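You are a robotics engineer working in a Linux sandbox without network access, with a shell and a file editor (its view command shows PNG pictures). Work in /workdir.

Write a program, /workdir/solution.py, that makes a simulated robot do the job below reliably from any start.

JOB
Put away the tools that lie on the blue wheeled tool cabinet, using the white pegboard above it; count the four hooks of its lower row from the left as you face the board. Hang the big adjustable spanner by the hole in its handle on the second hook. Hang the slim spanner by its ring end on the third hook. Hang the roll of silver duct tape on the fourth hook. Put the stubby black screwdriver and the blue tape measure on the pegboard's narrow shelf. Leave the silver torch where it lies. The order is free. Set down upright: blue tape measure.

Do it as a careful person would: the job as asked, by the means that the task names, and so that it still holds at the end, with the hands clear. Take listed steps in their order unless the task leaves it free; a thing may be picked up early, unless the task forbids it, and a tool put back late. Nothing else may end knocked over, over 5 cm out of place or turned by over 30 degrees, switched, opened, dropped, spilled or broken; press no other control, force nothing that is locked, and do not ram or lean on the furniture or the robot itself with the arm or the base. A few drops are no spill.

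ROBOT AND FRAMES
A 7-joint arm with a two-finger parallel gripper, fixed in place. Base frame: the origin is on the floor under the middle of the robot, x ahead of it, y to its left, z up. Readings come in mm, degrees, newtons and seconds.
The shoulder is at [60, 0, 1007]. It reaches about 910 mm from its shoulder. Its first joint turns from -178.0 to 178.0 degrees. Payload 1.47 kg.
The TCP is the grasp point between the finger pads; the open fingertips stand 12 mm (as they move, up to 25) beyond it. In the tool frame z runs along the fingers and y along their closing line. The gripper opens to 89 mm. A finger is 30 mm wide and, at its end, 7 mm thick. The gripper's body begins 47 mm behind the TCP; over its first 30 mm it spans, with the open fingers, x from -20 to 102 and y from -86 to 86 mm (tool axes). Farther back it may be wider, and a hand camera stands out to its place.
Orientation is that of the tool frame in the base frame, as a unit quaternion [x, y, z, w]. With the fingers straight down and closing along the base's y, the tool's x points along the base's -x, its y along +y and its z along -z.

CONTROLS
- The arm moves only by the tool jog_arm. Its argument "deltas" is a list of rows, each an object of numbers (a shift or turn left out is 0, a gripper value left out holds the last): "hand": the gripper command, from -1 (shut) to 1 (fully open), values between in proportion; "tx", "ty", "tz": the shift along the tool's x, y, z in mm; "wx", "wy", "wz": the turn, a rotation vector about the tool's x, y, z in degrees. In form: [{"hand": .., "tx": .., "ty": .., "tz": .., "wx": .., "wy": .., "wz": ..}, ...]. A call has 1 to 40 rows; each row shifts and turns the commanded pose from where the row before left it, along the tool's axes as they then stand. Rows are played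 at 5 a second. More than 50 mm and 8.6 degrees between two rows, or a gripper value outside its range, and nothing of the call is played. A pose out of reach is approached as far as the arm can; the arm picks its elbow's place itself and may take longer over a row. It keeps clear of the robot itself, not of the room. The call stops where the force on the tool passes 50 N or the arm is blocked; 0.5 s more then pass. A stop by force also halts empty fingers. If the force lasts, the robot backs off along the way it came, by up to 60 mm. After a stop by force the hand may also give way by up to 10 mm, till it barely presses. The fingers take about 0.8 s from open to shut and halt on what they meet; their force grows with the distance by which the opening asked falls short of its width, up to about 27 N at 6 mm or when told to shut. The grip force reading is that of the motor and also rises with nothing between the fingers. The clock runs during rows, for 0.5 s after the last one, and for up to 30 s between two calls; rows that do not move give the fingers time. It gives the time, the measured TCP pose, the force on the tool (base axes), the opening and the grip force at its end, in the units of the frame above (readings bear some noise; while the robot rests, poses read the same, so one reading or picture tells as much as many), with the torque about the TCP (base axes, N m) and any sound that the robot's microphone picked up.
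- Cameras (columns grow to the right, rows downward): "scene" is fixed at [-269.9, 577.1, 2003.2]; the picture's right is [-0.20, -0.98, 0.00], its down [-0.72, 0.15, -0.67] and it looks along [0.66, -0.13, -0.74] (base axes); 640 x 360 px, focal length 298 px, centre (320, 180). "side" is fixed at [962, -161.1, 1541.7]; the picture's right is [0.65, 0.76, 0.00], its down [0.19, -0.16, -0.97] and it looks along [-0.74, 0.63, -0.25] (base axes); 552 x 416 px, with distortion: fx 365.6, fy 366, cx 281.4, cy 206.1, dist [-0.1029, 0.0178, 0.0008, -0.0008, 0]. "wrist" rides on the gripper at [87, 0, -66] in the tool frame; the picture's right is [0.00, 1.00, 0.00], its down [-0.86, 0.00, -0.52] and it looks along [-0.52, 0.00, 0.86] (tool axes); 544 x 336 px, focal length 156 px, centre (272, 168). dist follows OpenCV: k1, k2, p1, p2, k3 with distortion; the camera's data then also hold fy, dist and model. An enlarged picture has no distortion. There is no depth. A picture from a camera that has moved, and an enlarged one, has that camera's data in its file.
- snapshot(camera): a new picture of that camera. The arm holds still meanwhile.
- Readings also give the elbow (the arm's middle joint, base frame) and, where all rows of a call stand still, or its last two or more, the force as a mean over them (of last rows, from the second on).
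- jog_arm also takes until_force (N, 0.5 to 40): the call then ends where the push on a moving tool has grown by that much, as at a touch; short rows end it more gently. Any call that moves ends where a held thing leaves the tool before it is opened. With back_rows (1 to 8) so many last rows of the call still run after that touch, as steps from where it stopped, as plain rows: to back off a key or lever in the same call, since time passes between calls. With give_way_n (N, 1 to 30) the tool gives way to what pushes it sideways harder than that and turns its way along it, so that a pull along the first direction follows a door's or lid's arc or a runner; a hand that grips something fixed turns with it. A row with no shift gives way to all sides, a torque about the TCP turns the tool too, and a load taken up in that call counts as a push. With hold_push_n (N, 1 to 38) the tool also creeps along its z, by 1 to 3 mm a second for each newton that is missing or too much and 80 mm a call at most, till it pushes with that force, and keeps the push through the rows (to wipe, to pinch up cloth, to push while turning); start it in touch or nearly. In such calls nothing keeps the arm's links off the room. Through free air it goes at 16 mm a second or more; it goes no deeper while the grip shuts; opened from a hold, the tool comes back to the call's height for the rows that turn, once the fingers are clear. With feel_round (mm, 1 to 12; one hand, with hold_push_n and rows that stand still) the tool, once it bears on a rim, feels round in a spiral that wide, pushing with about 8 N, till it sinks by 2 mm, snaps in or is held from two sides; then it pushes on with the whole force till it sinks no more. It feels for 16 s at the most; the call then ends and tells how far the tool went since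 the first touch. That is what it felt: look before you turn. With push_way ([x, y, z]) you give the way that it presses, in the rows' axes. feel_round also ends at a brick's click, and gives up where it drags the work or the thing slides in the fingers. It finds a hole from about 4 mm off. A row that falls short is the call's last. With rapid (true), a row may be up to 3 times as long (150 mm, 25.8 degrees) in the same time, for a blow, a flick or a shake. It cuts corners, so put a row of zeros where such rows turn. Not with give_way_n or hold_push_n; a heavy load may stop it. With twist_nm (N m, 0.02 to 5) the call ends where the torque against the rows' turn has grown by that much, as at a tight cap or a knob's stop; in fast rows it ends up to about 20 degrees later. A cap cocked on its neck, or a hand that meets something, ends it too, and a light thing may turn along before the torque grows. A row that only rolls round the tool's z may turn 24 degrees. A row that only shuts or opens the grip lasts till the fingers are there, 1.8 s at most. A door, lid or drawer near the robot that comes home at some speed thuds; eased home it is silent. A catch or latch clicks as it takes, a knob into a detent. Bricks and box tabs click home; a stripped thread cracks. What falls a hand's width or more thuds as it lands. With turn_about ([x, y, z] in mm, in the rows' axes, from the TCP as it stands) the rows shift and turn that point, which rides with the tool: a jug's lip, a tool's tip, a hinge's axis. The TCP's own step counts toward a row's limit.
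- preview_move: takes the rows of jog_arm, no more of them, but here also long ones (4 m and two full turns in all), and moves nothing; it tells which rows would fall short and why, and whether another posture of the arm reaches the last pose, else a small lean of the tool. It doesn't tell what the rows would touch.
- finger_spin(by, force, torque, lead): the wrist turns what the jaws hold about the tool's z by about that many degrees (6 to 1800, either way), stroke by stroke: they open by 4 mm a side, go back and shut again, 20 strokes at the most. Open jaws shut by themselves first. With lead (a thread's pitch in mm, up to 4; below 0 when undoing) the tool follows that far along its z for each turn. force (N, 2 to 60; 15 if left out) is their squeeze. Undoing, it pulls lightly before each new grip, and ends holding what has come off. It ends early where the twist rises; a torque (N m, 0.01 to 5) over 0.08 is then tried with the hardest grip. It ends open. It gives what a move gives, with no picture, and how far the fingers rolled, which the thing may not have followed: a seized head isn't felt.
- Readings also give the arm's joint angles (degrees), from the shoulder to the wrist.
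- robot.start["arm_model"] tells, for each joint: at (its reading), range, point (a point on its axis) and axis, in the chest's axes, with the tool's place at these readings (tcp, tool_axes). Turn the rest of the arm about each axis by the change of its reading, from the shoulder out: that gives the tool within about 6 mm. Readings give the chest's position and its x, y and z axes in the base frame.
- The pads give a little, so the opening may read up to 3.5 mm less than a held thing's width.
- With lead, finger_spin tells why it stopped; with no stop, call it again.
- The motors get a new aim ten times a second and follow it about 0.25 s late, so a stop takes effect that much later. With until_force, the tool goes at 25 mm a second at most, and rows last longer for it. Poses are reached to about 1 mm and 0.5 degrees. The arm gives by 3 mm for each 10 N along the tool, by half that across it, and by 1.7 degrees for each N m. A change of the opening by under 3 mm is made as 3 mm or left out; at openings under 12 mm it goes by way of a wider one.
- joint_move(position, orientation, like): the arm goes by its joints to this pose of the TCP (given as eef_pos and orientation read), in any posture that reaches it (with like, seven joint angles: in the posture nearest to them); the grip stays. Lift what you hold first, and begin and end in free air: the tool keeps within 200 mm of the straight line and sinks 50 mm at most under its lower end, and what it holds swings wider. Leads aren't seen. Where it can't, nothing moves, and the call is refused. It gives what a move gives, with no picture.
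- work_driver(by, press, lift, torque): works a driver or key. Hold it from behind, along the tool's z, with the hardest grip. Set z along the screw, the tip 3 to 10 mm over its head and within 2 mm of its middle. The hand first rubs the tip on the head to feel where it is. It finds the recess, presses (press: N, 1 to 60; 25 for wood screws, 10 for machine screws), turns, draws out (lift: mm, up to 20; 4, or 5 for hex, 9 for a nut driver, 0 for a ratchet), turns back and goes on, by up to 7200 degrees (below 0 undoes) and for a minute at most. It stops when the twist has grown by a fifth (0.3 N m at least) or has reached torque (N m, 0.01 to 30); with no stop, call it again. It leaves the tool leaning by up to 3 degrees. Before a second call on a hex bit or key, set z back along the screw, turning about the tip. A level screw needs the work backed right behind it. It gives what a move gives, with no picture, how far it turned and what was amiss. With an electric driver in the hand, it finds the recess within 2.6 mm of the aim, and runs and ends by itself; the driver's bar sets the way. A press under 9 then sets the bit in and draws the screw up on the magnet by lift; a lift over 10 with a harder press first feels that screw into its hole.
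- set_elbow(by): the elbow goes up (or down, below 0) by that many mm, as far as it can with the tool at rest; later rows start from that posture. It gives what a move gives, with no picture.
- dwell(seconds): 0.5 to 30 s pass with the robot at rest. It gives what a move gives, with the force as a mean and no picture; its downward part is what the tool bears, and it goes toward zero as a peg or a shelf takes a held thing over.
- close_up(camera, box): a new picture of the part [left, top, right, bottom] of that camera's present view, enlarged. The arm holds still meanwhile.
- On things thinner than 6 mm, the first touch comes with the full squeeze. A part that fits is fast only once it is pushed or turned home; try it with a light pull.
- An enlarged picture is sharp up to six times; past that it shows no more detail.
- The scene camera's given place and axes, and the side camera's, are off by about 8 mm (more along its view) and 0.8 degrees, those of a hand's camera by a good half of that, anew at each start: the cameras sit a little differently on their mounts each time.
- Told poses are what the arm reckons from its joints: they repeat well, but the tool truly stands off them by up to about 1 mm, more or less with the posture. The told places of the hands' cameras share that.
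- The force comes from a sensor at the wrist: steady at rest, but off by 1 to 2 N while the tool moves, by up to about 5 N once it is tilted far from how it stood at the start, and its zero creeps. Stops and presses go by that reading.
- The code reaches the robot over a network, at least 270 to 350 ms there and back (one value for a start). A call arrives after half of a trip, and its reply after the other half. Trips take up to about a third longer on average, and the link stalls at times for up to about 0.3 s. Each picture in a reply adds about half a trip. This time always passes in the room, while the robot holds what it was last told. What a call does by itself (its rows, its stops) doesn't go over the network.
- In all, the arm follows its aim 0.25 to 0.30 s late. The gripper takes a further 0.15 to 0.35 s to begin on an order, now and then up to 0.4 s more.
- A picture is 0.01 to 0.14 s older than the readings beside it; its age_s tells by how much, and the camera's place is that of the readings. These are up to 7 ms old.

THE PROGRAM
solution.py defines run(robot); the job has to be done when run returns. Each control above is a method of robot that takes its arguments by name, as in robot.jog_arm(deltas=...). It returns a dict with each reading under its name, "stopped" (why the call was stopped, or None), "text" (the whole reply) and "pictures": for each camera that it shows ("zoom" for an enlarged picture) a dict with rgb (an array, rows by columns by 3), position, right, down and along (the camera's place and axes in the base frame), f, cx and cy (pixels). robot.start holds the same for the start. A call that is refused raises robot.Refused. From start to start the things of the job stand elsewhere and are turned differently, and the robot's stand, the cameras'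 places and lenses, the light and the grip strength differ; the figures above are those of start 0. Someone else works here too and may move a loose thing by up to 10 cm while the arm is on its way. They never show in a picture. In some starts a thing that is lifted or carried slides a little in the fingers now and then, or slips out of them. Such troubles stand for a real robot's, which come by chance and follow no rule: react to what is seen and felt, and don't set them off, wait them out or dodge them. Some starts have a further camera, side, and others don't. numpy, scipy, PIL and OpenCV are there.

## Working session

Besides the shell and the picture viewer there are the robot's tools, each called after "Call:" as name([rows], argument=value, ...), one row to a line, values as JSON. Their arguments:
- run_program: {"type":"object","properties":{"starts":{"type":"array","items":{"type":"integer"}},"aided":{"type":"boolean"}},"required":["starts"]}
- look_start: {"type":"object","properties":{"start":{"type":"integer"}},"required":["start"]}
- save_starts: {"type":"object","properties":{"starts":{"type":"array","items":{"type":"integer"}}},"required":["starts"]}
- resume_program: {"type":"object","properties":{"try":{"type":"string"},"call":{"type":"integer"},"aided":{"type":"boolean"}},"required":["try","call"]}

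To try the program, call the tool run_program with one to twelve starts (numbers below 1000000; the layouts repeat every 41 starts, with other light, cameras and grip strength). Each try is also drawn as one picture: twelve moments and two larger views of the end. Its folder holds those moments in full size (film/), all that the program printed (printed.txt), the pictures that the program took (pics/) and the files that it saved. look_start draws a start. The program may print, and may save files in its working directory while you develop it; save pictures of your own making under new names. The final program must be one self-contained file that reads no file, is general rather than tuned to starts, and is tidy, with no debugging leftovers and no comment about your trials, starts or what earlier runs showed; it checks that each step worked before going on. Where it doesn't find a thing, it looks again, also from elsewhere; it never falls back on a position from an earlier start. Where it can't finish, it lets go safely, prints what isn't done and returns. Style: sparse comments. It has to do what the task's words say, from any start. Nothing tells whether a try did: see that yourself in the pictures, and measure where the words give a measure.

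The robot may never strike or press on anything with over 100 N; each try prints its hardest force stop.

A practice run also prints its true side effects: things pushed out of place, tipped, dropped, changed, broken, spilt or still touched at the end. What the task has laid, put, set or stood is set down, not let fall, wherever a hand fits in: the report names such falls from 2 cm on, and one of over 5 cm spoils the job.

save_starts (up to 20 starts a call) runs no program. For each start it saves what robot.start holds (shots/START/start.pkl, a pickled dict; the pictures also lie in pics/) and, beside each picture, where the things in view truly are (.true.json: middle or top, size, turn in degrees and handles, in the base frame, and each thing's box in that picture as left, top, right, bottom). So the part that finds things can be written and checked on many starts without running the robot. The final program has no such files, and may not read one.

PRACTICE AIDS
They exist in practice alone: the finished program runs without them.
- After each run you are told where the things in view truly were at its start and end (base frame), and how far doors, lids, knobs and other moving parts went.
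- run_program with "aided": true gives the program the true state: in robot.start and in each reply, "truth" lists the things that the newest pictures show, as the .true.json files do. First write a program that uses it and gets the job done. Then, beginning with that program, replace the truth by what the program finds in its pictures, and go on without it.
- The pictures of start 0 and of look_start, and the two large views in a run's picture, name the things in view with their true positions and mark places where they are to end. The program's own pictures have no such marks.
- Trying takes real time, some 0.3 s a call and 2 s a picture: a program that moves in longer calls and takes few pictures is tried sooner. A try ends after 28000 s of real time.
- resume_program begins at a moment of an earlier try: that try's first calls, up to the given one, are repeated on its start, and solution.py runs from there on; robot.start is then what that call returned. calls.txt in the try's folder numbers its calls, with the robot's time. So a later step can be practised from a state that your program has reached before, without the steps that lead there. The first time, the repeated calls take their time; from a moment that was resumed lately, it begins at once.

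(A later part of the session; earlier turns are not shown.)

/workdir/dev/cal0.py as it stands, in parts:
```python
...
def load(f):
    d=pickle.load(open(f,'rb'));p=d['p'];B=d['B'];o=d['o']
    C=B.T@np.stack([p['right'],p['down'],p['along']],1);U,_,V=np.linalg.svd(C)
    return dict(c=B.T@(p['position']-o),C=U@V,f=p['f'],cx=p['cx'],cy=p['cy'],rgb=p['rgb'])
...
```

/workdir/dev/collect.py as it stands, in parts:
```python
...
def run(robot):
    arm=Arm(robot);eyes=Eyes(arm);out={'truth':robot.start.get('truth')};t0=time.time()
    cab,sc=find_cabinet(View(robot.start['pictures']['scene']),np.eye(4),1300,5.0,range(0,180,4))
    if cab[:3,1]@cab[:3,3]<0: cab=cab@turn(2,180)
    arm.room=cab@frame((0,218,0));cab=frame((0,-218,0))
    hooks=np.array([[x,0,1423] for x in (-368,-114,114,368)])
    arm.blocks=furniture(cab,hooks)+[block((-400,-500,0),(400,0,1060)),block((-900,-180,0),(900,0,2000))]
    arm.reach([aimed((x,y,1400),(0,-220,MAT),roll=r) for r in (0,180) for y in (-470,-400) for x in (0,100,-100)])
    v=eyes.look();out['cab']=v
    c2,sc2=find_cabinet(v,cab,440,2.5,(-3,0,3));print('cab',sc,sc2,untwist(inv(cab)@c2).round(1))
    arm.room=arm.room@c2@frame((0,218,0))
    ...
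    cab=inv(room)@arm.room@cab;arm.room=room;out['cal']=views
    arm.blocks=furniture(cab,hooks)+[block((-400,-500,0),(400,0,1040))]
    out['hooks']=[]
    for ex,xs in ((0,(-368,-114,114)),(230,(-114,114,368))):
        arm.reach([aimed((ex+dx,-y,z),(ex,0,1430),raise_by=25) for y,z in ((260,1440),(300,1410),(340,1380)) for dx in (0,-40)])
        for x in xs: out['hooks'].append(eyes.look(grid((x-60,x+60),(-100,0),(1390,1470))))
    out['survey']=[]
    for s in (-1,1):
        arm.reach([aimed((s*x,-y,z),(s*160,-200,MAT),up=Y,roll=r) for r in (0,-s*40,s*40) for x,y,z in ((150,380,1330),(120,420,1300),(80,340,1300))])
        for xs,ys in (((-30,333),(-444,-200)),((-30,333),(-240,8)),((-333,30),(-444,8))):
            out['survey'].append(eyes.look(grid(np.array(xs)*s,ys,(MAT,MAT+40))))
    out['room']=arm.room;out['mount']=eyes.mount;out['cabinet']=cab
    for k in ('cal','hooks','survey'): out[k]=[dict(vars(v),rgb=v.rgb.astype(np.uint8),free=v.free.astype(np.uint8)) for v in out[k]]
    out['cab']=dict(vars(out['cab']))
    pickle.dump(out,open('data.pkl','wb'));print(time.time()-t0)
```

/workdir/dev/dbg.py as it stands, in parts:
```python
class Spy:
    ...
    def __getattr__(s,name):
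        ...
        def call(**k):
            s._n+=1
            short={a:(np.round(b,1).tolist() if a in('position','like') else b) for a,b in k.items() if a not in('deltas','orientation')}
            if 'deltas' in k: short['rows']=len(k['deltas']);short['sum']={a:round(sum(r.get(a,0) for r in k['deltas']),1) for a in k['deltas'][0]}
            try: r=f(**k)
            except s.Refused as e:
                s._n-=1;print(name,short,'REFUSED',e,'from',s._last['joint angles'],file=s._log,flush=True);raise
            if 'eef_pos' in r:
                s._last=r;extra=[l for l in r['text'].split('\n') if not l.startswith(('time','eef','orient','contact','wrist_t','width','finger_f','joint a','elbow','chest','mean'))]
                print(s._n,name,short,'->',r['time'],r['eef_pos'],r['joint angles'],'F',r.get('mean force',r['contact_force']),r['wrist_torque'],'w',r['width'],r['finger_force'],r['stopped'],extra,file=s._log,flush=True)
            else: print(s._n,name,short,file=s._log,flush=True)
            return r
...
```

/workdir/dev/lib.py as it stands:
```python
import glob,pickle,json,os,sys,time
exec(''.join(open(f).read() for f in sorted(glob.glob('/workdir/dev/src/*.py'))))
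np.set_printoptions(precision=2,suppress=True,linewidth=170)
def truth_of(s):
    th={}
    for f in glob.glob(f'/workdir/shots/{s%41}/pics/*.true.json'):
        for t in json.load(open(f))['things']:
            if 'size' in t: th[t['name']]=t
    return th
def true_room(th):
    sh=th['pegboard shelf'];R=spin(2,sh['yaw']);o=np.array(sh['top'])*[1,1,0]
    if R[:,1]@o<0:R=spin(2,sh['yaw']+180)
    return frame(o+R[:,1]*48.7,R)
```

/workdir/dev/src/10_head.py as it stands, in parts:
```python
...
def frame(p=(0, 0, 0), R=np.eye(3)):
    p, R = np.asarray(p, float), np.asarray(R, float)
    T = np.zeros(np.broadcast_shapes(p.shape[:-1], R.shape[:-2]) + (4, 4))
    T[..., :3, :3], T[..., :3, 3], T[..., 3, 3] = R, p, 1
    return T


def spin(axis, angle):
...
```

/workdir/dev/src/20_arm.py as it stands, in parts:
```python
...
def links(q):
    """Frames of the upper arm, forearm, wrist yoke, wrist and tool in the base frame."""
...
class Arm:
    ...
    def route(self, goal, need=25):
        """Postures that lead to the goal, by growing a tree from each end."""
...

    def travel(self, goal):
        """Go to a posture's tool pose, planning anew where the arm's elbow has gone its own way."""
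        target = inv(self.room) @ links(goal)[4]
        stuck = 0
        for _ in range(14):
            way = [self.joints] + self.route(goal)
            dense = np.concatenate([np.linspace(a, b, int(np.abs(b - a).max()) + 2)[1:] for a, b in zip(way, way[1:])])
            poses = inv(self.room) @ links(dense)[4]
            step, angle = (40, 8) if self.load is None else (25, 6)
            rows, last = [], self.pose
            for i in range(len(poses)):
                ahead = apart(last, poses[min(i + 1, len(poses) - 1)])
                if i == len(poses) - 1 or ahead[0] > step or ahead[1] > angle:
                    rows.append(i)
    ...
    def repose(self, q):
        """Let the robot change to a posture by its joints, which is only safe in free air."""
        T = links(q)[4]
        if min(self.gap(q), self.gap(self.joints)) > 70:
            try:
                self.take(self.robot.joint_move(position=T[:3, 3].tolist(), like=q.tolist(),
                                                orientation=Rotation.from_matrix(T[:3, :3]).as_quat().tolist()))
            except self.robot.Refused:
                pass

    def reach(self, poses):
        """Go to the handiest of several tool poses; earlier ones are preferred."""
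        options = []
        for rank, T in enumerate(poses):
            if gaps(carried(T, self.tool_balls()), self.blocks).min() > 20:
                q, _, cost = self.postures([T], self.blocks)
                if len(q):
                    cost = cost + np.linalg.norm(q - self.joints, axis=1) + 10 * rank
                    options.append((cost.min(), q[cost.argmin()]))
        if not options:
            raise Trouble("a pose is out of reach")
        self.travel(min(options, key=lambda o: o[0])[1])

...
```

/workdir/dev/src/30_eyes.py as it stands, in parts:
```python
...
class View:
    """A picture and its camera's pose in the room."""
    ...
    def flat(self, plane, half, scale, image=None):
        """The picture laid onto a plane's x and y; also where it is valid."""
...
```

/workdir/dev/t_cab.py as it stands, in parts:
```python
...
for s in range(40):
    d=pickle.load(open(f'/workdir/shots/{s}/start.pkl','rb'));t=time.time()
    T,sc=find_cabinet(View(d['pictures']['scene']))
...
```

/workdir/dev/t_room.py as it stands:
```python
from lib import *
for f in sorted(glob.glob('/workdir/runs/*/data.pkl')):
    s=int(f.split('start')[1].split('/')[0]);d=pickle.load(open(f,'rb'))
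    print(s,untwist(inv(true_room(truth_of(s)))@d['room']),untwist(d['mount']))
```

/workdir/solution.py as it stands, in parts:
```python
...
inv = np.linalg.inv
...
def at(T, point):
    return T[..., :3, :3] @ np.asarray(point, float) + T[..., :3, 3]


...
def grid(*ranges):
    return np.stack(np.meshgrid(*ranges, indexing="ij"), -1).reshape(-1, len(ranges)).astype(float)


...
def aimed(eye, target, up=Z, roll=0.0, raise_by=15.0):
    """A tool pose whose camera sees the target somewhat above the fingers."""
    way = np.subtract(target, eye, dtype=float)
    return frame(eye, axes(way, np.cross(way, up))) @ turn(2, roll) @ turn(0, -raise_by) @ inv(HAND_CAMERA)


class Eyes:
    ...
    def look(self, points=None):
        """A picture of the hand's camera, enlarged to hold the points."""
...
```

```bash
cd /workdir; python3 - <<'E'
s=open('dev/src/20_arm.py').read()
s=s.replace('''    def travel(self, goal):
        """Go to a posture's tool pose, planning anew where the arm's elbow has gone its own way."""
        target = inv(self.room) @ links(goal)[4]
''','''    def travel(self, goals, costs):
        """Go to the tool pose that the postures share, planning anew if the elbow goes its own way."""
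        target = inv(self.room) @ links(goals[0])[4]
''')
s=s.replace("way = [self.joints] + self.route(goal)","way = [self.joints] + self.route(goals[(costs + np.linalg.norm(goals - self.joints, axis=1)).argmin()])")
s=s.replace('''                    cost = cost + np.linalg.norm(q - self.joints, axis=1) + 10 * rank
                    options.append((cost.min(), q[cost.argmin()]))''','''                    options.append(((cost + np.linalg.norm(q - self.joints, axis=1)).min() + 6 * rank, q, cost))''')
s=s.replace("self.travel(min(options, key=lambda o: o[0])[1])","self.travel(*min(options, key=lambda o: o[0])[1:])")
open('dev/src/20_arm.py','w').write(s)
s=open('dev/collect.py').read()
s=s.replace("((150,380,1330),(120,420,1300),(80,340,1300))","((150,360,1370),(120,400,1350),(80,320,1370),(150,300,1370))")
s=s.replace("    out['room']=arm.room","""    out['close']=[]
    th={t['name']:t for t in robot.start['truth']}
    for nm,r in (('adjustable spanner',120),('spanner',105),('stubby screwdriver',70),('tape measure',60),('duct tape',80)):
        p=at(inv(arm.room),th[nm]['centre'])
        arm.reach([aimed(p+(dx,-dy,dz),p,up=Y,raise_by=10) for dy,dz in ((60,240),(140,210),(200,190)) for dx in (0,-0.3*p[0])])
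        out['close'].append(eyes.look(p+grid((-r,r),(-r,r),(-10,30))))
    out['truth']=arm.reading['truth']
    out['room']=arm.room""").replace("('cal','hooks','survey')","('cal','hooks','survey','close')")
open('dev/collect.py','w').write(s)
s=open('dev/dbg.py').read()
s=s.replace("'chest','mean')","'chest','mean','joints allow','truth')")
open('dev/dbg.py','w').write(s)
E
cat dev/src/[123]*.py dev/collect.py dev/dbg.py > solution.py
```

```text
(no output)
```

Call:
run_program(starts=[5,10,11,20,23,27,35], aided=true)

```text
start 5: the program ran to its end; ended at 74 s after 43 calls; force stops 0; side effects: none; picture: runs/011_start5/film.png
truly, at the start (base frame, mm): stubby screwdriver middle [100.0, -526.0, 976.0], turned 139.0 degrees; pegboard shelf top [479.0, -549.0, 1228.0], turned -135.0 degrees; tape measure middle [695.0, -353.0, 993.0], turned 48.0 degrees; adjustable spanner middle [296.0, -412.0, 968.0], turned 135.0 degrees; bottom second pegboard hook top [559.0, -468.0, 1423.0], turned -135.0 degrees; spanner middle [380.0, -350.0, 964.0], turned -24.0 degrees; bottom third pegboard hook top [397.0, -629.0, 1423.0], turned -135.0 degrees; duct tape middle [524.0, -226.0, 984.0], turned -5.0 degrees; bottom right pegboard hook top [213.0, -804.0, 1423.0], turned -135.0 degrees
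truly, at the end (base frame, mm): stubby screwdriver middle [100.0, -526.0, 976.0], turned 139.0 degrees; pegboard shelf top [479.0, -549.0, 1228.0], turned -135.0 degrees; tape measure middle [695.0, -353.0, 993.0], turned 48.0 degrees; adjustable spanner middle [296.0, -412.0, 968.0], turned 135.0 degrees; bottom second pegboard hook top [559.0, -468.0, 1423.0], turned -135.0 degrees; spanner middle [380.0, -350.0, 964.0], turned -24.0 degrees; bottom third pegboard hook top [397.0, -629.0, 1423.0], turned -135.0 degrees; duct tape middle [524.0, -226.0, 984.0], turned -5.0 degrees; bottom right pegboard hook top [213.0, -804.0, 1423.0], turned -135.0 degrees; top tool cabinet drawer middle [296.0, -367.0, 872.0], slid to 0.0 (shut 0.0, open 375.0); masking tape middle [757.0, -307.0, 1385.0], turned 35.0 degrees; second tool cabinet drawer middle [296.0, -367.0, 779.0], slid to 0.0 (shut 0.0, open 375.0)
truly, parts that move: top tool cabinet drawer slides from 0 (shut) to 375 (open) mm: 0 at the start, 0 to 0 on the way, 0 at the end; second tool cabinet drawer slides from 0 (shut) to 375 (open) mm: 0 at the start, 0 to 0 on the way, 0 at the end; third tool cabinet drawer slides from 0 (shut) to 375 (open) mm: 0 at the start, 0 to 0 on the way, 0 at the end
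cab 1.5300021171569824 1.249351978302002 [ -2.5 -15.    0.    0.    0.   -1. ]
board [ 0.  -0.1  0.   0.   0.   0.3] [-0.17 -2.49  4.18 -0.45 -0.15 -0.36] 0.34904113948472526
47.266721963882446

start 10: the program ran to its end; ended at 65 s after 42 calls; force stops 0; side effects: none; picture: runs/011_start10/film.png
truly, at the start (base frame, mm): stubby screwdriver middle [431.0, -227.0, 976.0], turned -9.0 degrees; pegboard shelf top [727.0, 50.0, 1228.0], turned -90.0 degrees; tape measure middle [720.0, 311.0, 993.0], turned -94.0 degrees; adjustable spanner middle [472.0, 0.0, 968.0], turned -1.0 degrees; bottom second pegboard hook top [726.0, 164.0, 1423.0], turned -90.0 degrees; spanner middle [450.0, 148.0, 964.0], turned 135.0 degrees; bottom third pegboard hook top [726.0, -64.0, 1423.0], turned -90.0 degrees; duct tape middle [606.0, 295.0, 984.0], turned -10.0 degrees; bottom right pegboard hook top [719.0, -318.0, 1423.0], turned -90.0 degrees; top tool cabinet drawer middle [454.0, 50.0, 872.0], slid to 15.3 (shut 0.0, open 375.0); torch middle [670.0, -170.0, 982.0], turned 0.0 degrees; wire brush middle [751.0, -141.0, 1497.0], turned 0.0 degrees
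truly, at the end (base frame, mm): stubby screwdriver middle [431.0, -227.0, 976.0], turned -9.0 degrees; pegboard shelf top [727.0, 50.0, 1228.0], turned -90.0 degrees; tape measure middle [720.0, 311.0, 993.0], turned -94.0 degrees; adjustable spanner middle [472.0, 0.0, 968.0], turned -1.0 degrees; bottom second pegboard hook top [726.0, 164.0, 1423.0], turned -90.0 degrees; spanner middle [450.0, 148.0, 964.0], turned 135.0 degrees; bottom third pegboard hook top [726.0, -64.0, 1423.0], turned -90.0 degrees; duct tape middle [606.0, 295.0, 984.0], turned -10.0 degrees; bottom right pegboard hook top [719.0, -318.0, 1423.0], turned -90.0 degrees; top tool cabinet drawer middle [454.0, 50.0, 872.0], slid to 15.3 (shut 0.0, open 375.0); second tool cabinet drawer middle [469.0, 50.0, 779.0], slid to 0.0 (shut 0.0, open 375.0); masking tape middle [753.0, 418.0, 1385.0], turned 80.0 degrees
truly, parts that move: top tool cabinet drawer slides from 0 (shut) to 375 (open) mm: 15.3 at the start, 15.3 to 15.3 on the way, 15.3 at the end; second tool cabinet drawer slides from 0 (shut) to 375 (open) mm: 0 at the start, 0 to 0 on the way, 0 at the end; third tool cabinet drawer slides from 0 (shut) to 375 (open) mm: 0 at the start, 0 to 0 on the way, 0 at the end
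cab 1.3944644927978516 1.5501264333724976 [-30.    5.    0.    0.    0.   -0.5]
board [ 0.  -0.8  0.   0.   0.  -0.1] [ 1.72 -1.8  -1.34 -0.22 -0.37 -0.19] 0.3229062519747088
40.67809176445007

start 11: the program ran to its end; ended at 69 s after 40 calls; force stops 0; side effects: none; picture: runs/011_start11/film.png
truly, at the start (base frame, mm): stubby screwdriver middle [187.0, -465.0, 976.0], turned -142.0 degrees; pegboard shelf top [549.0, -479.0, 1228.0], turned -135.0 degrees; tape measure middle [640.0, -289.0, 993.0], turned 68.0 degrees; adjustable spanner middle [317.0, -356.0, 968.0], turned 55.0 degrees; bottom second pegboard hook top [629.0, -397.0, 1423.0], turned -135.0 degrees; spanner middle [411.0, -215.0, 964.0], turned 123.0 degrees; bottom third pegboard hook top [468.0, -559.0, 1423.0], turned -135.0 degrees; duct tape middle [607.0, -163.0, 984.0], turned 148.0 degrees; bottom right pegboard hook top [283.0, -734.0, 1423.0], turned -135.0 degrees
truly, at the end (base frame, mm): stubby screwdriver middle [187.0, -465.0, 976.0], turned -142.0 degrees; pegboard shelf top [549.0, -479.0, 1228.0], turned -135.0 degrees; tape measure middle [640.0, -289.0, 993.0], turned 68.0 degrees; adjustable spanner middle [317.0, -356.0, 968.0], turned 55.0 degrees; bottom second pegboard hook top [629.0, -397.0, 1423.0], turned -135.0 degrees; spanner middle [411.0, -215.0, 964.0], turned 123.0 degrees; bottom third pegboard hook top [468.0, -559.0, 1423.0], turned -135.0 degrees; duct tape middle [607.0, -163.0, 984.0], turned 148.0 degrees; bottom right pegboard hook top [283.0, -734.0, 1423.0], turned -135.0 degrees; top tool cabinet drawer middle [367.0, -296.0, 872.0], slid to 0.0 (shut 0.0, open 375.0); second tool cabinet drawer middle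 [367.0, -296.0, 779.0], slid to 0.0 (shut 0.0, open 375.0)
truly, parts that move: top tool cabinet drawer slides from 0 (shut) to 375 (open) mm: 0 at the start, 0 to 0 on the way, 0 at the end; second tool cabinet drawer slides from 0 (shut) to 375 (open) mm: 0 at the start, 0 to 0 on the way, 0 at the end; third tool cabinet drawer slides from 0 (shut) to 375 (open) mm: 0 at the start, 0 to 0 on the way, 0 at the end
cab 1.128070592880249 1.3632383346557617 [-12.5   0.    0.    0.    0.    0. ]
board [-0.   3.8  0.   0.   0.  -0.1] [-1.37 -1.71  9.26 -0.37  0.42  0.28] 0.3251480459809685
40.88180446624756

start 20: the program ran to its end; ended at 67 s after 42 calls; force stops 0; side effects: none; picture: runs/011_start20/film.png
truly, at the start (base frame, mm): stubby screwdriver middle [498.0, 468.0, 976.0], turned 109.0 degrees; pegboard shelf top [549.0, 549.0, 1228.0], turned -45.0 degrees; tape measure middle [205.0, 550.0, 993.0], turned 109.0 degrees; adjustable spanner middle [377.0, 344.0, 968.0], turned 31.0 degrees; bottom second pegboard hook top [468.0, 629.0, 1423.0], turned -45.0 degrees; spanner middle [307.0, 443.0, 964.0], turned -135.0 degrees; bottom third pegboard hook top [629.0, 468.0, 1423.0], turned -45.0 degrees; duct tape middle [333.0, 719.0, 984.0], turned 155.0 degrees; bottom right pegboard hook top [804.0, 283.0, 1423.0], turned -45.0 degrees
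truly, at the end (base frame, mm): stubby screwdriver middle [498.0, 468.0, 976.0], turned 109.0 degrees; pegboard shelf top [549.0, 549.0, 1228.0], turned -45.0 degrees; tape measure middle [205.0, 550.0, 993.0], turned 109.0 degrees; adjustable spanner middle [377.0, 344.0, 968.0], turned 31.0 degrees; bottom second pegboard hook top [468.0, 629.0, 1423.0], turned -45.0 degrees; spanner middle [307.0, 443.0, 964.0], turned -135.0 degrees; bottom third pegboard hook top [629.0, 468.0, 1423.0], turned -45.0 degrees; duct tape middle [333.0, 719.0, 984.0], turned 155.0 degrees; bottom right pegboard hook top [804.0, 283.0, 1423.0], turned -45.0 degrees; masking tape middle [307.0, 828.0, 1385.0], turned 125.0 degrees; top tool cabinet drawer middle [367.0, 367.0, 872.0], slid to 0.0 (shut 0.0, open 375.0); second tool cabinet drawer middle [367.0, 367.0, 779.0], slid to 0.0 (shut 0.0, open 375.0)
truly, parts that move: top tool cabinet drawer slides from 0 (shut) to 375 (open) mm: 0 at the start, 0 to 0 on the way, 0 at the end; second tool cabinet drawer slides from 0 (shut) to 375 (open) mm: 0 at the start, 0 to 0 on the way, 0 at the end; third tool cabinet drawer slides from 0 (shut) to 375 (open) mm: 0 at the start, 0 to 0 on the way, 0 at the end
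cab 1.3858890533447266 1.4661511182785034 [  2.5 -20.    0.    0.    0.   -0.5]
board [-0.  -5.6  0.   0.   0.  -0.1] [ 0.97  1.69 -0.13  0.31 -0.26  0.05] 0.3509680433419909
42.48673343658447

start 23: the program ran to its end; ended at 60 s after 40 calls; force stops 0; side effects: none; picture: runs/011_start23/film.png
truly, at the start (base frame, mm): stubby screwdriver middle [436.0, 213.0, 976.0], turned -45.0 degrees; pegboard shelf top [479.0, 620.0, 1228.0], turned -45.0 degrees; tape measure middle [533.0, 597.0, 993.0], turned 174.0 degrees; adjustable spanner middle [387.0, 429.0, 968.0], turned -135.0 degrees; bottom second pegboard hook top [397.0, 700.0, 1423.0], turned -45.0 degrees; spanner middle [243.0, 505.0, 964.0], turned -152.0 degrees; bottom third pegboard hook top [559.0, 538.0, 1423.0], turned -45.0 degrees; duct tape middle [216.0, 646.0, 984.0], turned -56.0 degrees; bottom right pegboard hook top [734.0, 354.0, 1423.0], turned -45.0 degrees
truly, at the end (base frame, mm): stubby screwdriver middle [436.0, 213.0, 976.0], turned -45.0 degrees; pegboard shelf top [479.0, 620.0, 1228.0], turned -45.0 degrees; tape measure middle [533.0, 597.0, 993.0], turned 174.0 degrees; adjustable spanner middle [387.0, 429.0, 968.0], turned -135.0 degrees; bottom second pegboard hook top [397.0, 700.0, 1423.0], turned -45.0 degrees; spanner middle [243.0, 505.0, 964.0], turned -152.0 degrees; bottom third pegboard hook top [559.0, 538.0, 1423.0], turned -45.0 degrees; duct tape middle [216.0, 646.0, 984.0], turned -56.0 degrees; bottom right pegboard hook top [734.0, 354.0, 1423.0], turned -45.0 degrees; top tool cabinet drawer middle [296.0, 438.0, 872.0], slid to 0.0 (shut 0.0, open 375.0); second tool cabinet drawer middle [296.0, 438.0, 779.0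], slid to 0.0 (shut 0.0, open 375.0); masking tape middle [237.0, 899.0, 1385.0], turned 125.0 degrees
truly, parts that move: top tool cabinet drawer slides from 0 (shut) to 375 (open) mm: 0 at the start, 0 to 0 on the way, 0 at the end; second tool cabinet drawer slides from 0 (shut) to 375 (open) mm: 0 at the start, 0 to 0 on the way, 0 at the end; third tool cabinet drawer slides from 0 (shut) to 375 (open) mm: 0 at the start, 0 to 0 on the way, 0 at the end
cab 1.4725595712661743 1.4728703498840332 [15.  -2.5  0.   0.   0.   1. ]
board [-0.  -5.   0.   0.   0.   0.6] [-1.27 -3.51  4.84 -0.08 -0.02 -0.34] 0.39395919971744175
42.291276693344116

start 27: the program ran to its end; ended at 63 s after 42 calls; force stops 0; side effects: none; picture: runs/011_start27/film.png
truly, at the start (base frame, mm): stubby screwdriver middle [417.0, -32.0, 976.0], turned -66.0 degrees; pegboard shelf top [727.0, 150.0, 1228.0], turned -90.0 degrees; tape measure middle [663.0, 440.0, 993.0], turned -68.0 degrees; adjustable spanner middle [470.0, 132.0, 968.0], turned -164.0 degrees; bottom second pegboard hook top [726.0, 264.0, 1423.0], turned -90.0 degrees; spanner middle [492.0, 247.0, 964.0], turned 16.0 degrees; bottom third pegboard hook top [726.0, 36.0, 1423.0], turned -90.0 degrees; duct tape middle [402.0, 389.0, 984.0], turned -74.0 degrees; bottom right pegboard hook top [719.0, -218.0, 1423.0], turned -90.0 degrees; top tool cabinet drawer middle [454.0, 150.0, 872.0], slid to 15.4 (shut 0.0, open 375.0); torch middle [670.0, -76.0, 982.0], turned 0.0 degrees; wire brush middle [751.0, -41.0, 1497.0], turned 0.0 degrees
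truly, at the end (base frame, mm): stubby screwdriver middle [417.0, -32.0, 976.0], turned -66.0 degrees; pegboard shelf top [727.0, 150.0, 1228.0], turned -90.0 degrees; tape measure middle [663.0, 440.0, 993.0], turned -68.0 degrees; adjustable spanner middle [470.0, 132.0, 968.0], turned -164.0 degrees; bottom second pegboard hook top [726.0, 264.0, 1423.0], turned -90.0 degrees; spanner middle [492.0, 247.0, 964.0], turned 16.0 degrees; bottom third pegboard hook top [726.0, 36.0, 1423.0], turned -90.0 degrees; duct tape middle [402.0, 389.0, 984.0], turned -74.0 degrees; bottom right pegboard hook top [719.0, -218.0, 1423.0], turned -90.0 degrees; top tool cabinet drawer middle [454.0, 150.0, 872.0], slid to 15.4 (shut 0.0, open 375.0); second tool cabinet drawer middle [469.0, 150.0, 779.0], slid to 0.0 (shut 0.0, open 375.0)
truly, parts that move: top tool cabinet drawer slides from 0 (shut) to 375 (open) mm: 15.4 at the start, 15.4 to 15.4 on the way, 15.4 at the end; second tool cabinet drawer slides from 0 (shut) to 375 (open) mm: 0 at the start, 0 to 0 on the way, 0 at the end; third tool cabinet drawer slides from 0 (shut) to 375 (open) mm: 0 at the start, 0 to 0 on the way, 0 at the end
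cab 1.6770131587982178 1.4883848428726196 [12.5  5.   0.   0.   0.   0. ]
board [ 0.  -2.   0.   0.   0.  -0.1] [-3.51 -0.12 -5.72  0.05  0.16  0.04] 0.34323928858919883
39.93347764015198

start 35: the program ran to its end; ended at 70 s after 44 calls; force stops 0; side effects: none; picture: runs/011_start35/film.png
truly, at the start (base frame, mm): stubby screwdriver middle [682.0, -7.0, 976.0], turned 12.0 degrees; pegboard shelf top [727.0, 100.0, 1228.0], turned -90.0 degrees; tape measure middle [728.0, 120.0, 993.0], turned -89.0 degrees; adjustable spanner middle [500.0, 79.0, 968.0], turned -180.0 degrees; bottom second pegboard hook top [726.0, 214.0, 1423.0], turned -90.0 degrees; spanner middle [439.0, 199.0, 964.0], turned -42.0 degrees; bottom third pegboard hook top [726.0, -14.0, 1423.0], turned -90.0 degrees; duct tape middle [645.0, 353.0, 984.0], turned -76.0 degrees; bottom right pegboard hook top [719.0, -268.0, 1423.0], turned -90.0 degrees; top tool cabinet drawer middle [454.0, 100.0, 872.0], slid to 15.5 (shut 0.0, open 375.0); spanner middle [408.0, 256.0, 856.0], turned -75.0 degrees
truly, at the end (base frame, mm): stubby screwdriver middle [682.0, -7.0, 976.0], turned 12.0 degrees; pegboard shelf top [727.0, 100.0, 1228.0], turned -90.0 degrees; tape measure middle [728.0, 120.0, 993.0], turned -89.0 degrees; adjustable spanner middle [500.0, 79.0, 968.0], turned -180.0 degrees; bottom second pegboard hook top [726.0, 214.0, 1423.0], turned -90.0 degrees; spanner middle [439.0, 199.0, 964.0], turned -42.0 degrees; bottom third pegboard hook top [726.0, -14.0, 1423.0], turned -90.0 degrees; duct tape middle [645.0, 353.0, 984.0], turned -76.0 degrees; bottom right pegboard hook top [719.0, -268.0, 1423.0], turned -90.0 degrees;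 spanner middle [408.0, 256.0, 856.0], turned -75.0 degrees; top tool cabinet drawer middle [454.0, 100.0, 872.0], slid to 15.5 (shut 0.0, open 375.0); second tool cabinet drawer middle [469.0, 100.0, 779.0], slid to 0.0 (shut 0.0, open 375.0); masking tape middle [753.0, 468.0, 1385.0], turned 80.0 degrees
truly, parts that move: top tool cabinet drawer slides from 0 (shut) to 375 (open) mm: 15.5 at the start, 15.5 to 15.5 on the way, 15.5 at the end; second tool cabinet drawer slides from 0 (shut) to 375 (open) mm: 0 at the start, 0 to 0 on the way, 0 at the end; third tool cabinet drawer slides from 0 (shut) to 375 (open) mm: 0 at the start, 0 to 0 on the way, 0 at the end; fourth tool cabinet drawer slides from 0 (shut) to 375 (open) mm: 0 at the start, 0 to 0 on the way, 0 at the end
cab 1.2776365280151367 1.5320367813110352 [5.  7.5 0.  0.  0.  0.5]
board [ 0.   6.1  0.   0.   0.  -0.2] [-3.14  0.46  2.38 -0.67 -0.53  0.09] 0.5395271903210024
43.249024629592896
```

```bash
cd /workdir; cat >> dev/lib.py <<'E'
def load_view(d):
    v=View.__new__(View);v.__dict__.update(d);v.rgb=v.rgb.astype(np.float32);v.free=v.free.astype(np.float32);return v
def montage(ims,cols,name='/workdir/view/m.png',sc=1):
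    h=max(i.shape[0] for i in ims);w=max(i.shape[1] for i in ims);rows=(len(ims)+cols-1)//cols
    M=np.zeros((rows*h,cols*w,3),np.uint8)
    for k,i in enumerate(ims): M[k//cols*h:k//cols*h+i.shape[0],k%cols*w:k%cols*w+i.shape[1]]=np.clip(i,0,255)
    if sc!=1: M=cv2.resize(M,None,fx=sc,fy=sc,interpolation=cv2.INTER_AREA)
    cv2.imwrite(name,M[...,::-1])
def datasets():
    for f in sorted(glob.glob('/workdir/runs/*/data.pkl')):
        s=int(f.split('start')[1].split('/')[0]);d=pickle.load(open(f,'rb'))
        for k in ('cal','hooks','survey','close'): d[k]=[load_view(v) for v in d.get(k,[])]
        yield s,d
E
python3 dev/t_room.py; cd dev; python3 - <<'E'
from lib import *
ims=[]
for s,d in datasets():
    if s in (5,11,23,35): ims+=[d['survey'][i].rgb for i in (0,1,3,4)]
montage(ims,4,sc=0.8)
E
```

```text
1 [-2.55  1.54  0.    0.    0.   -0.2 ] [-3.15 -1.19 10.03 -0.12  0.32  0.05]
18 [ 3.73  1.28  0.    0.    0.   -0.  ] [ 3.01 -0.43 -8.27 -0.35  0.02 -0.36]
3 [-16.3    0.42   0.     0.     0.    -0.03] [-2.23  1.81 -5.66 -0.46 -0.32  0.15]
10 [-5.04  1.23  0.    0.    0.   -0.08] [ 1.72 -1.8  -1.34 -0.22 -0.37 -0.19]
11 [-1.89  1.32  0.    0.    0.   -0.11] [-1.37 -1.71  9.26 -0.37  0.42  0.28]
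20 [-0.86  0.16  0.    0.    0.   -0.09] [ 0.97  1.69 -0.13  0.31 -0.26  0.05]
23 [ 3.35 -0.54  0.    0.    0.    0.06] [-1.27 -3.51  4.84 -0.08 -0.02 -0.34]
27 [-2.5   0.32  0.    0.    0.   -0.15] [-3.51 -0.12 -5.72  0.05  0.16  0.04]
35 [-6.96  0.92  0.    0.    0.    0.3 ] [-3.14  0.46  2.38 -0.67 -0.53  0.09]
5 [-7.54  0.04  0.    0.    0.   -0.17] [-0.17 -2.49  4.18 -0.45 -0.15 -0.36]
```

View /workdir/view/m.png

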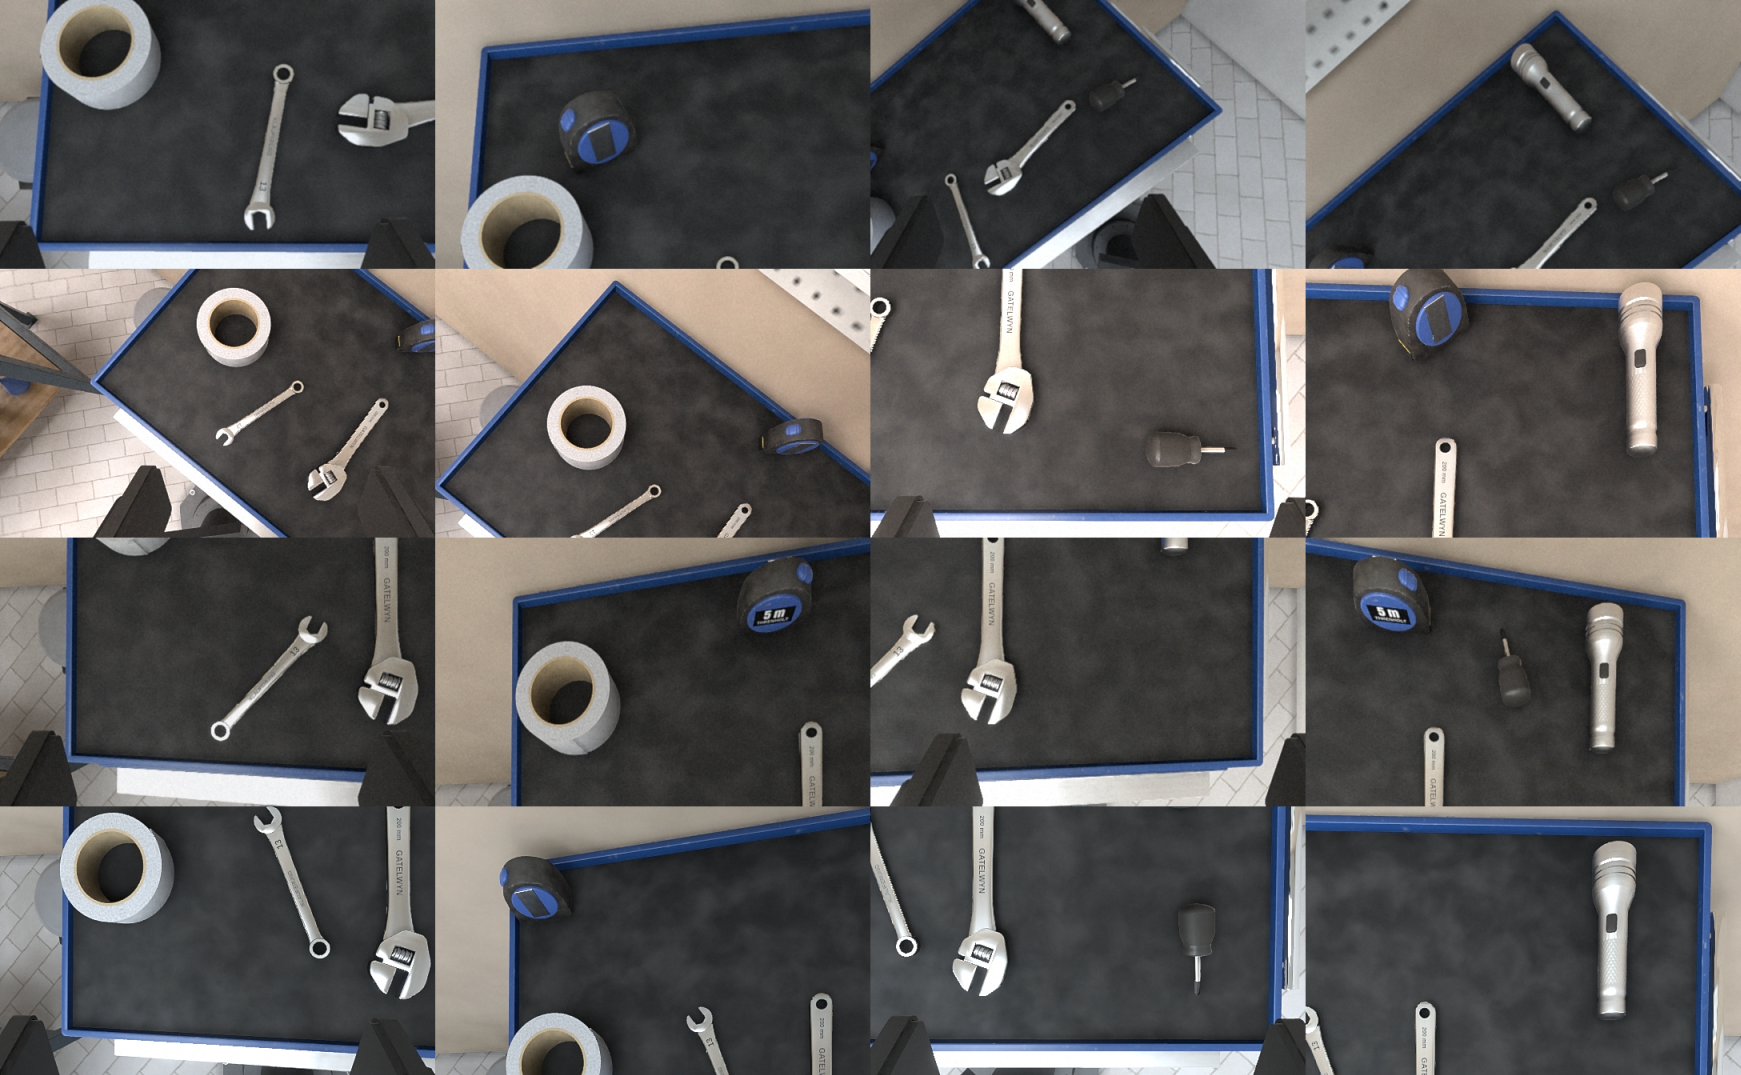

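```bash
cd /workdir/dev; python3 - <<'E'
from lib import *
print({(c,tuple(sorted(set(p)-{'position','right','down','along','rgb','age_s','f','cx','cy'})),p.get('model'),p['rgb'].shape) for s in range(40) for c,p in pickle.load(open(f'/workdir/shots/{s}/start.pkl','rb'))['pictures'].items()})
def gridim(im,half,s,st=10):
    im=np.ascontiguousarray(np.clip(im[::-1],0,255).astype(np.uint8))
    for x in range(-int(half[0]//st*st),int(half[0])+1,st):
        for y in range(-int(half[1]//st*st),int(half[1])+1,st):
            cv2.circle(im,(int((x+half[0])/s),int((half[1]-y)/s)),2 if x==0 or y==0 else 1,(255,0,0),-1)
        cv2.putText(im,str(x),(int((x+half[0])/s)-8,10),0,.35,(255,255,0),1)
    return im
ims=[]
for s,d in datasets():
    if s not in (10,27): continue
    th={}
    for t in d['truth']:
        if 'size' in t and t['centre' if 'centre' in t else 'top'][2]>950: th[t['name']]=t
    th.update({k:v for k,v in truth_of(s).items() if k not in th and (v.get('centre') or [0,0,0])[2]>950})
    for nm,v,z,half in (('adjustable spanner',d['close'][0],969,(112,36)),('spanner',d['close'][1],966,(112,20)),('stubby screwdriver',d['close'][2],976.5,(112,24)),('torch',d['survey'][4],982,(112,30))):
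        if s==10 and nm in('torch',): continue
        t=th[nm];T=inv(d['room'])@frame((*t['centre'][:2],z),spin(2,t['yaw']))
        ims.append(gridim(v.flat(T,half,0.14)[0],half,0.14))
        print(s,nm,t['size'],(inv(T)@v.pose)[:3,3])
cv2.imwrite('/workdir/view/m.png',np.vstack([ims[i] for i in (0,3,1,4,2,6)])[...,::-1])
E
```

```text
{('wrist', (), None, (336, 544, 3)), ('side', ('dist', 'fy', 'model'), 'radial', (416, 552, 3)), ('scene', (), None, (360, 640, 3))}
10 adjustable spanner [208.0, 56.0, 15.0] [-58.75  14.06 239.98]
10 spanner [174.0, 30.0, 9.0] [ 39.44  41.46 239.46]
10 stubby screwdriver [95.0, 36.0, 33.0] [-69.36  73.72 240.83]
27 adjustable spanner [208.0, 56.0, 15.0] [ 58.31 -20.03 245.43]
27 spanner [174.0, 30.0, 9.0] [-58.09  19.35 243.63]
27 stubby screwdriver [95.0, 36.0, 33.0] [-78.93 -31.23 245.17]
27 torch [167.0, 44.0, 44.0] [-214.05  153.63  392.65]
```

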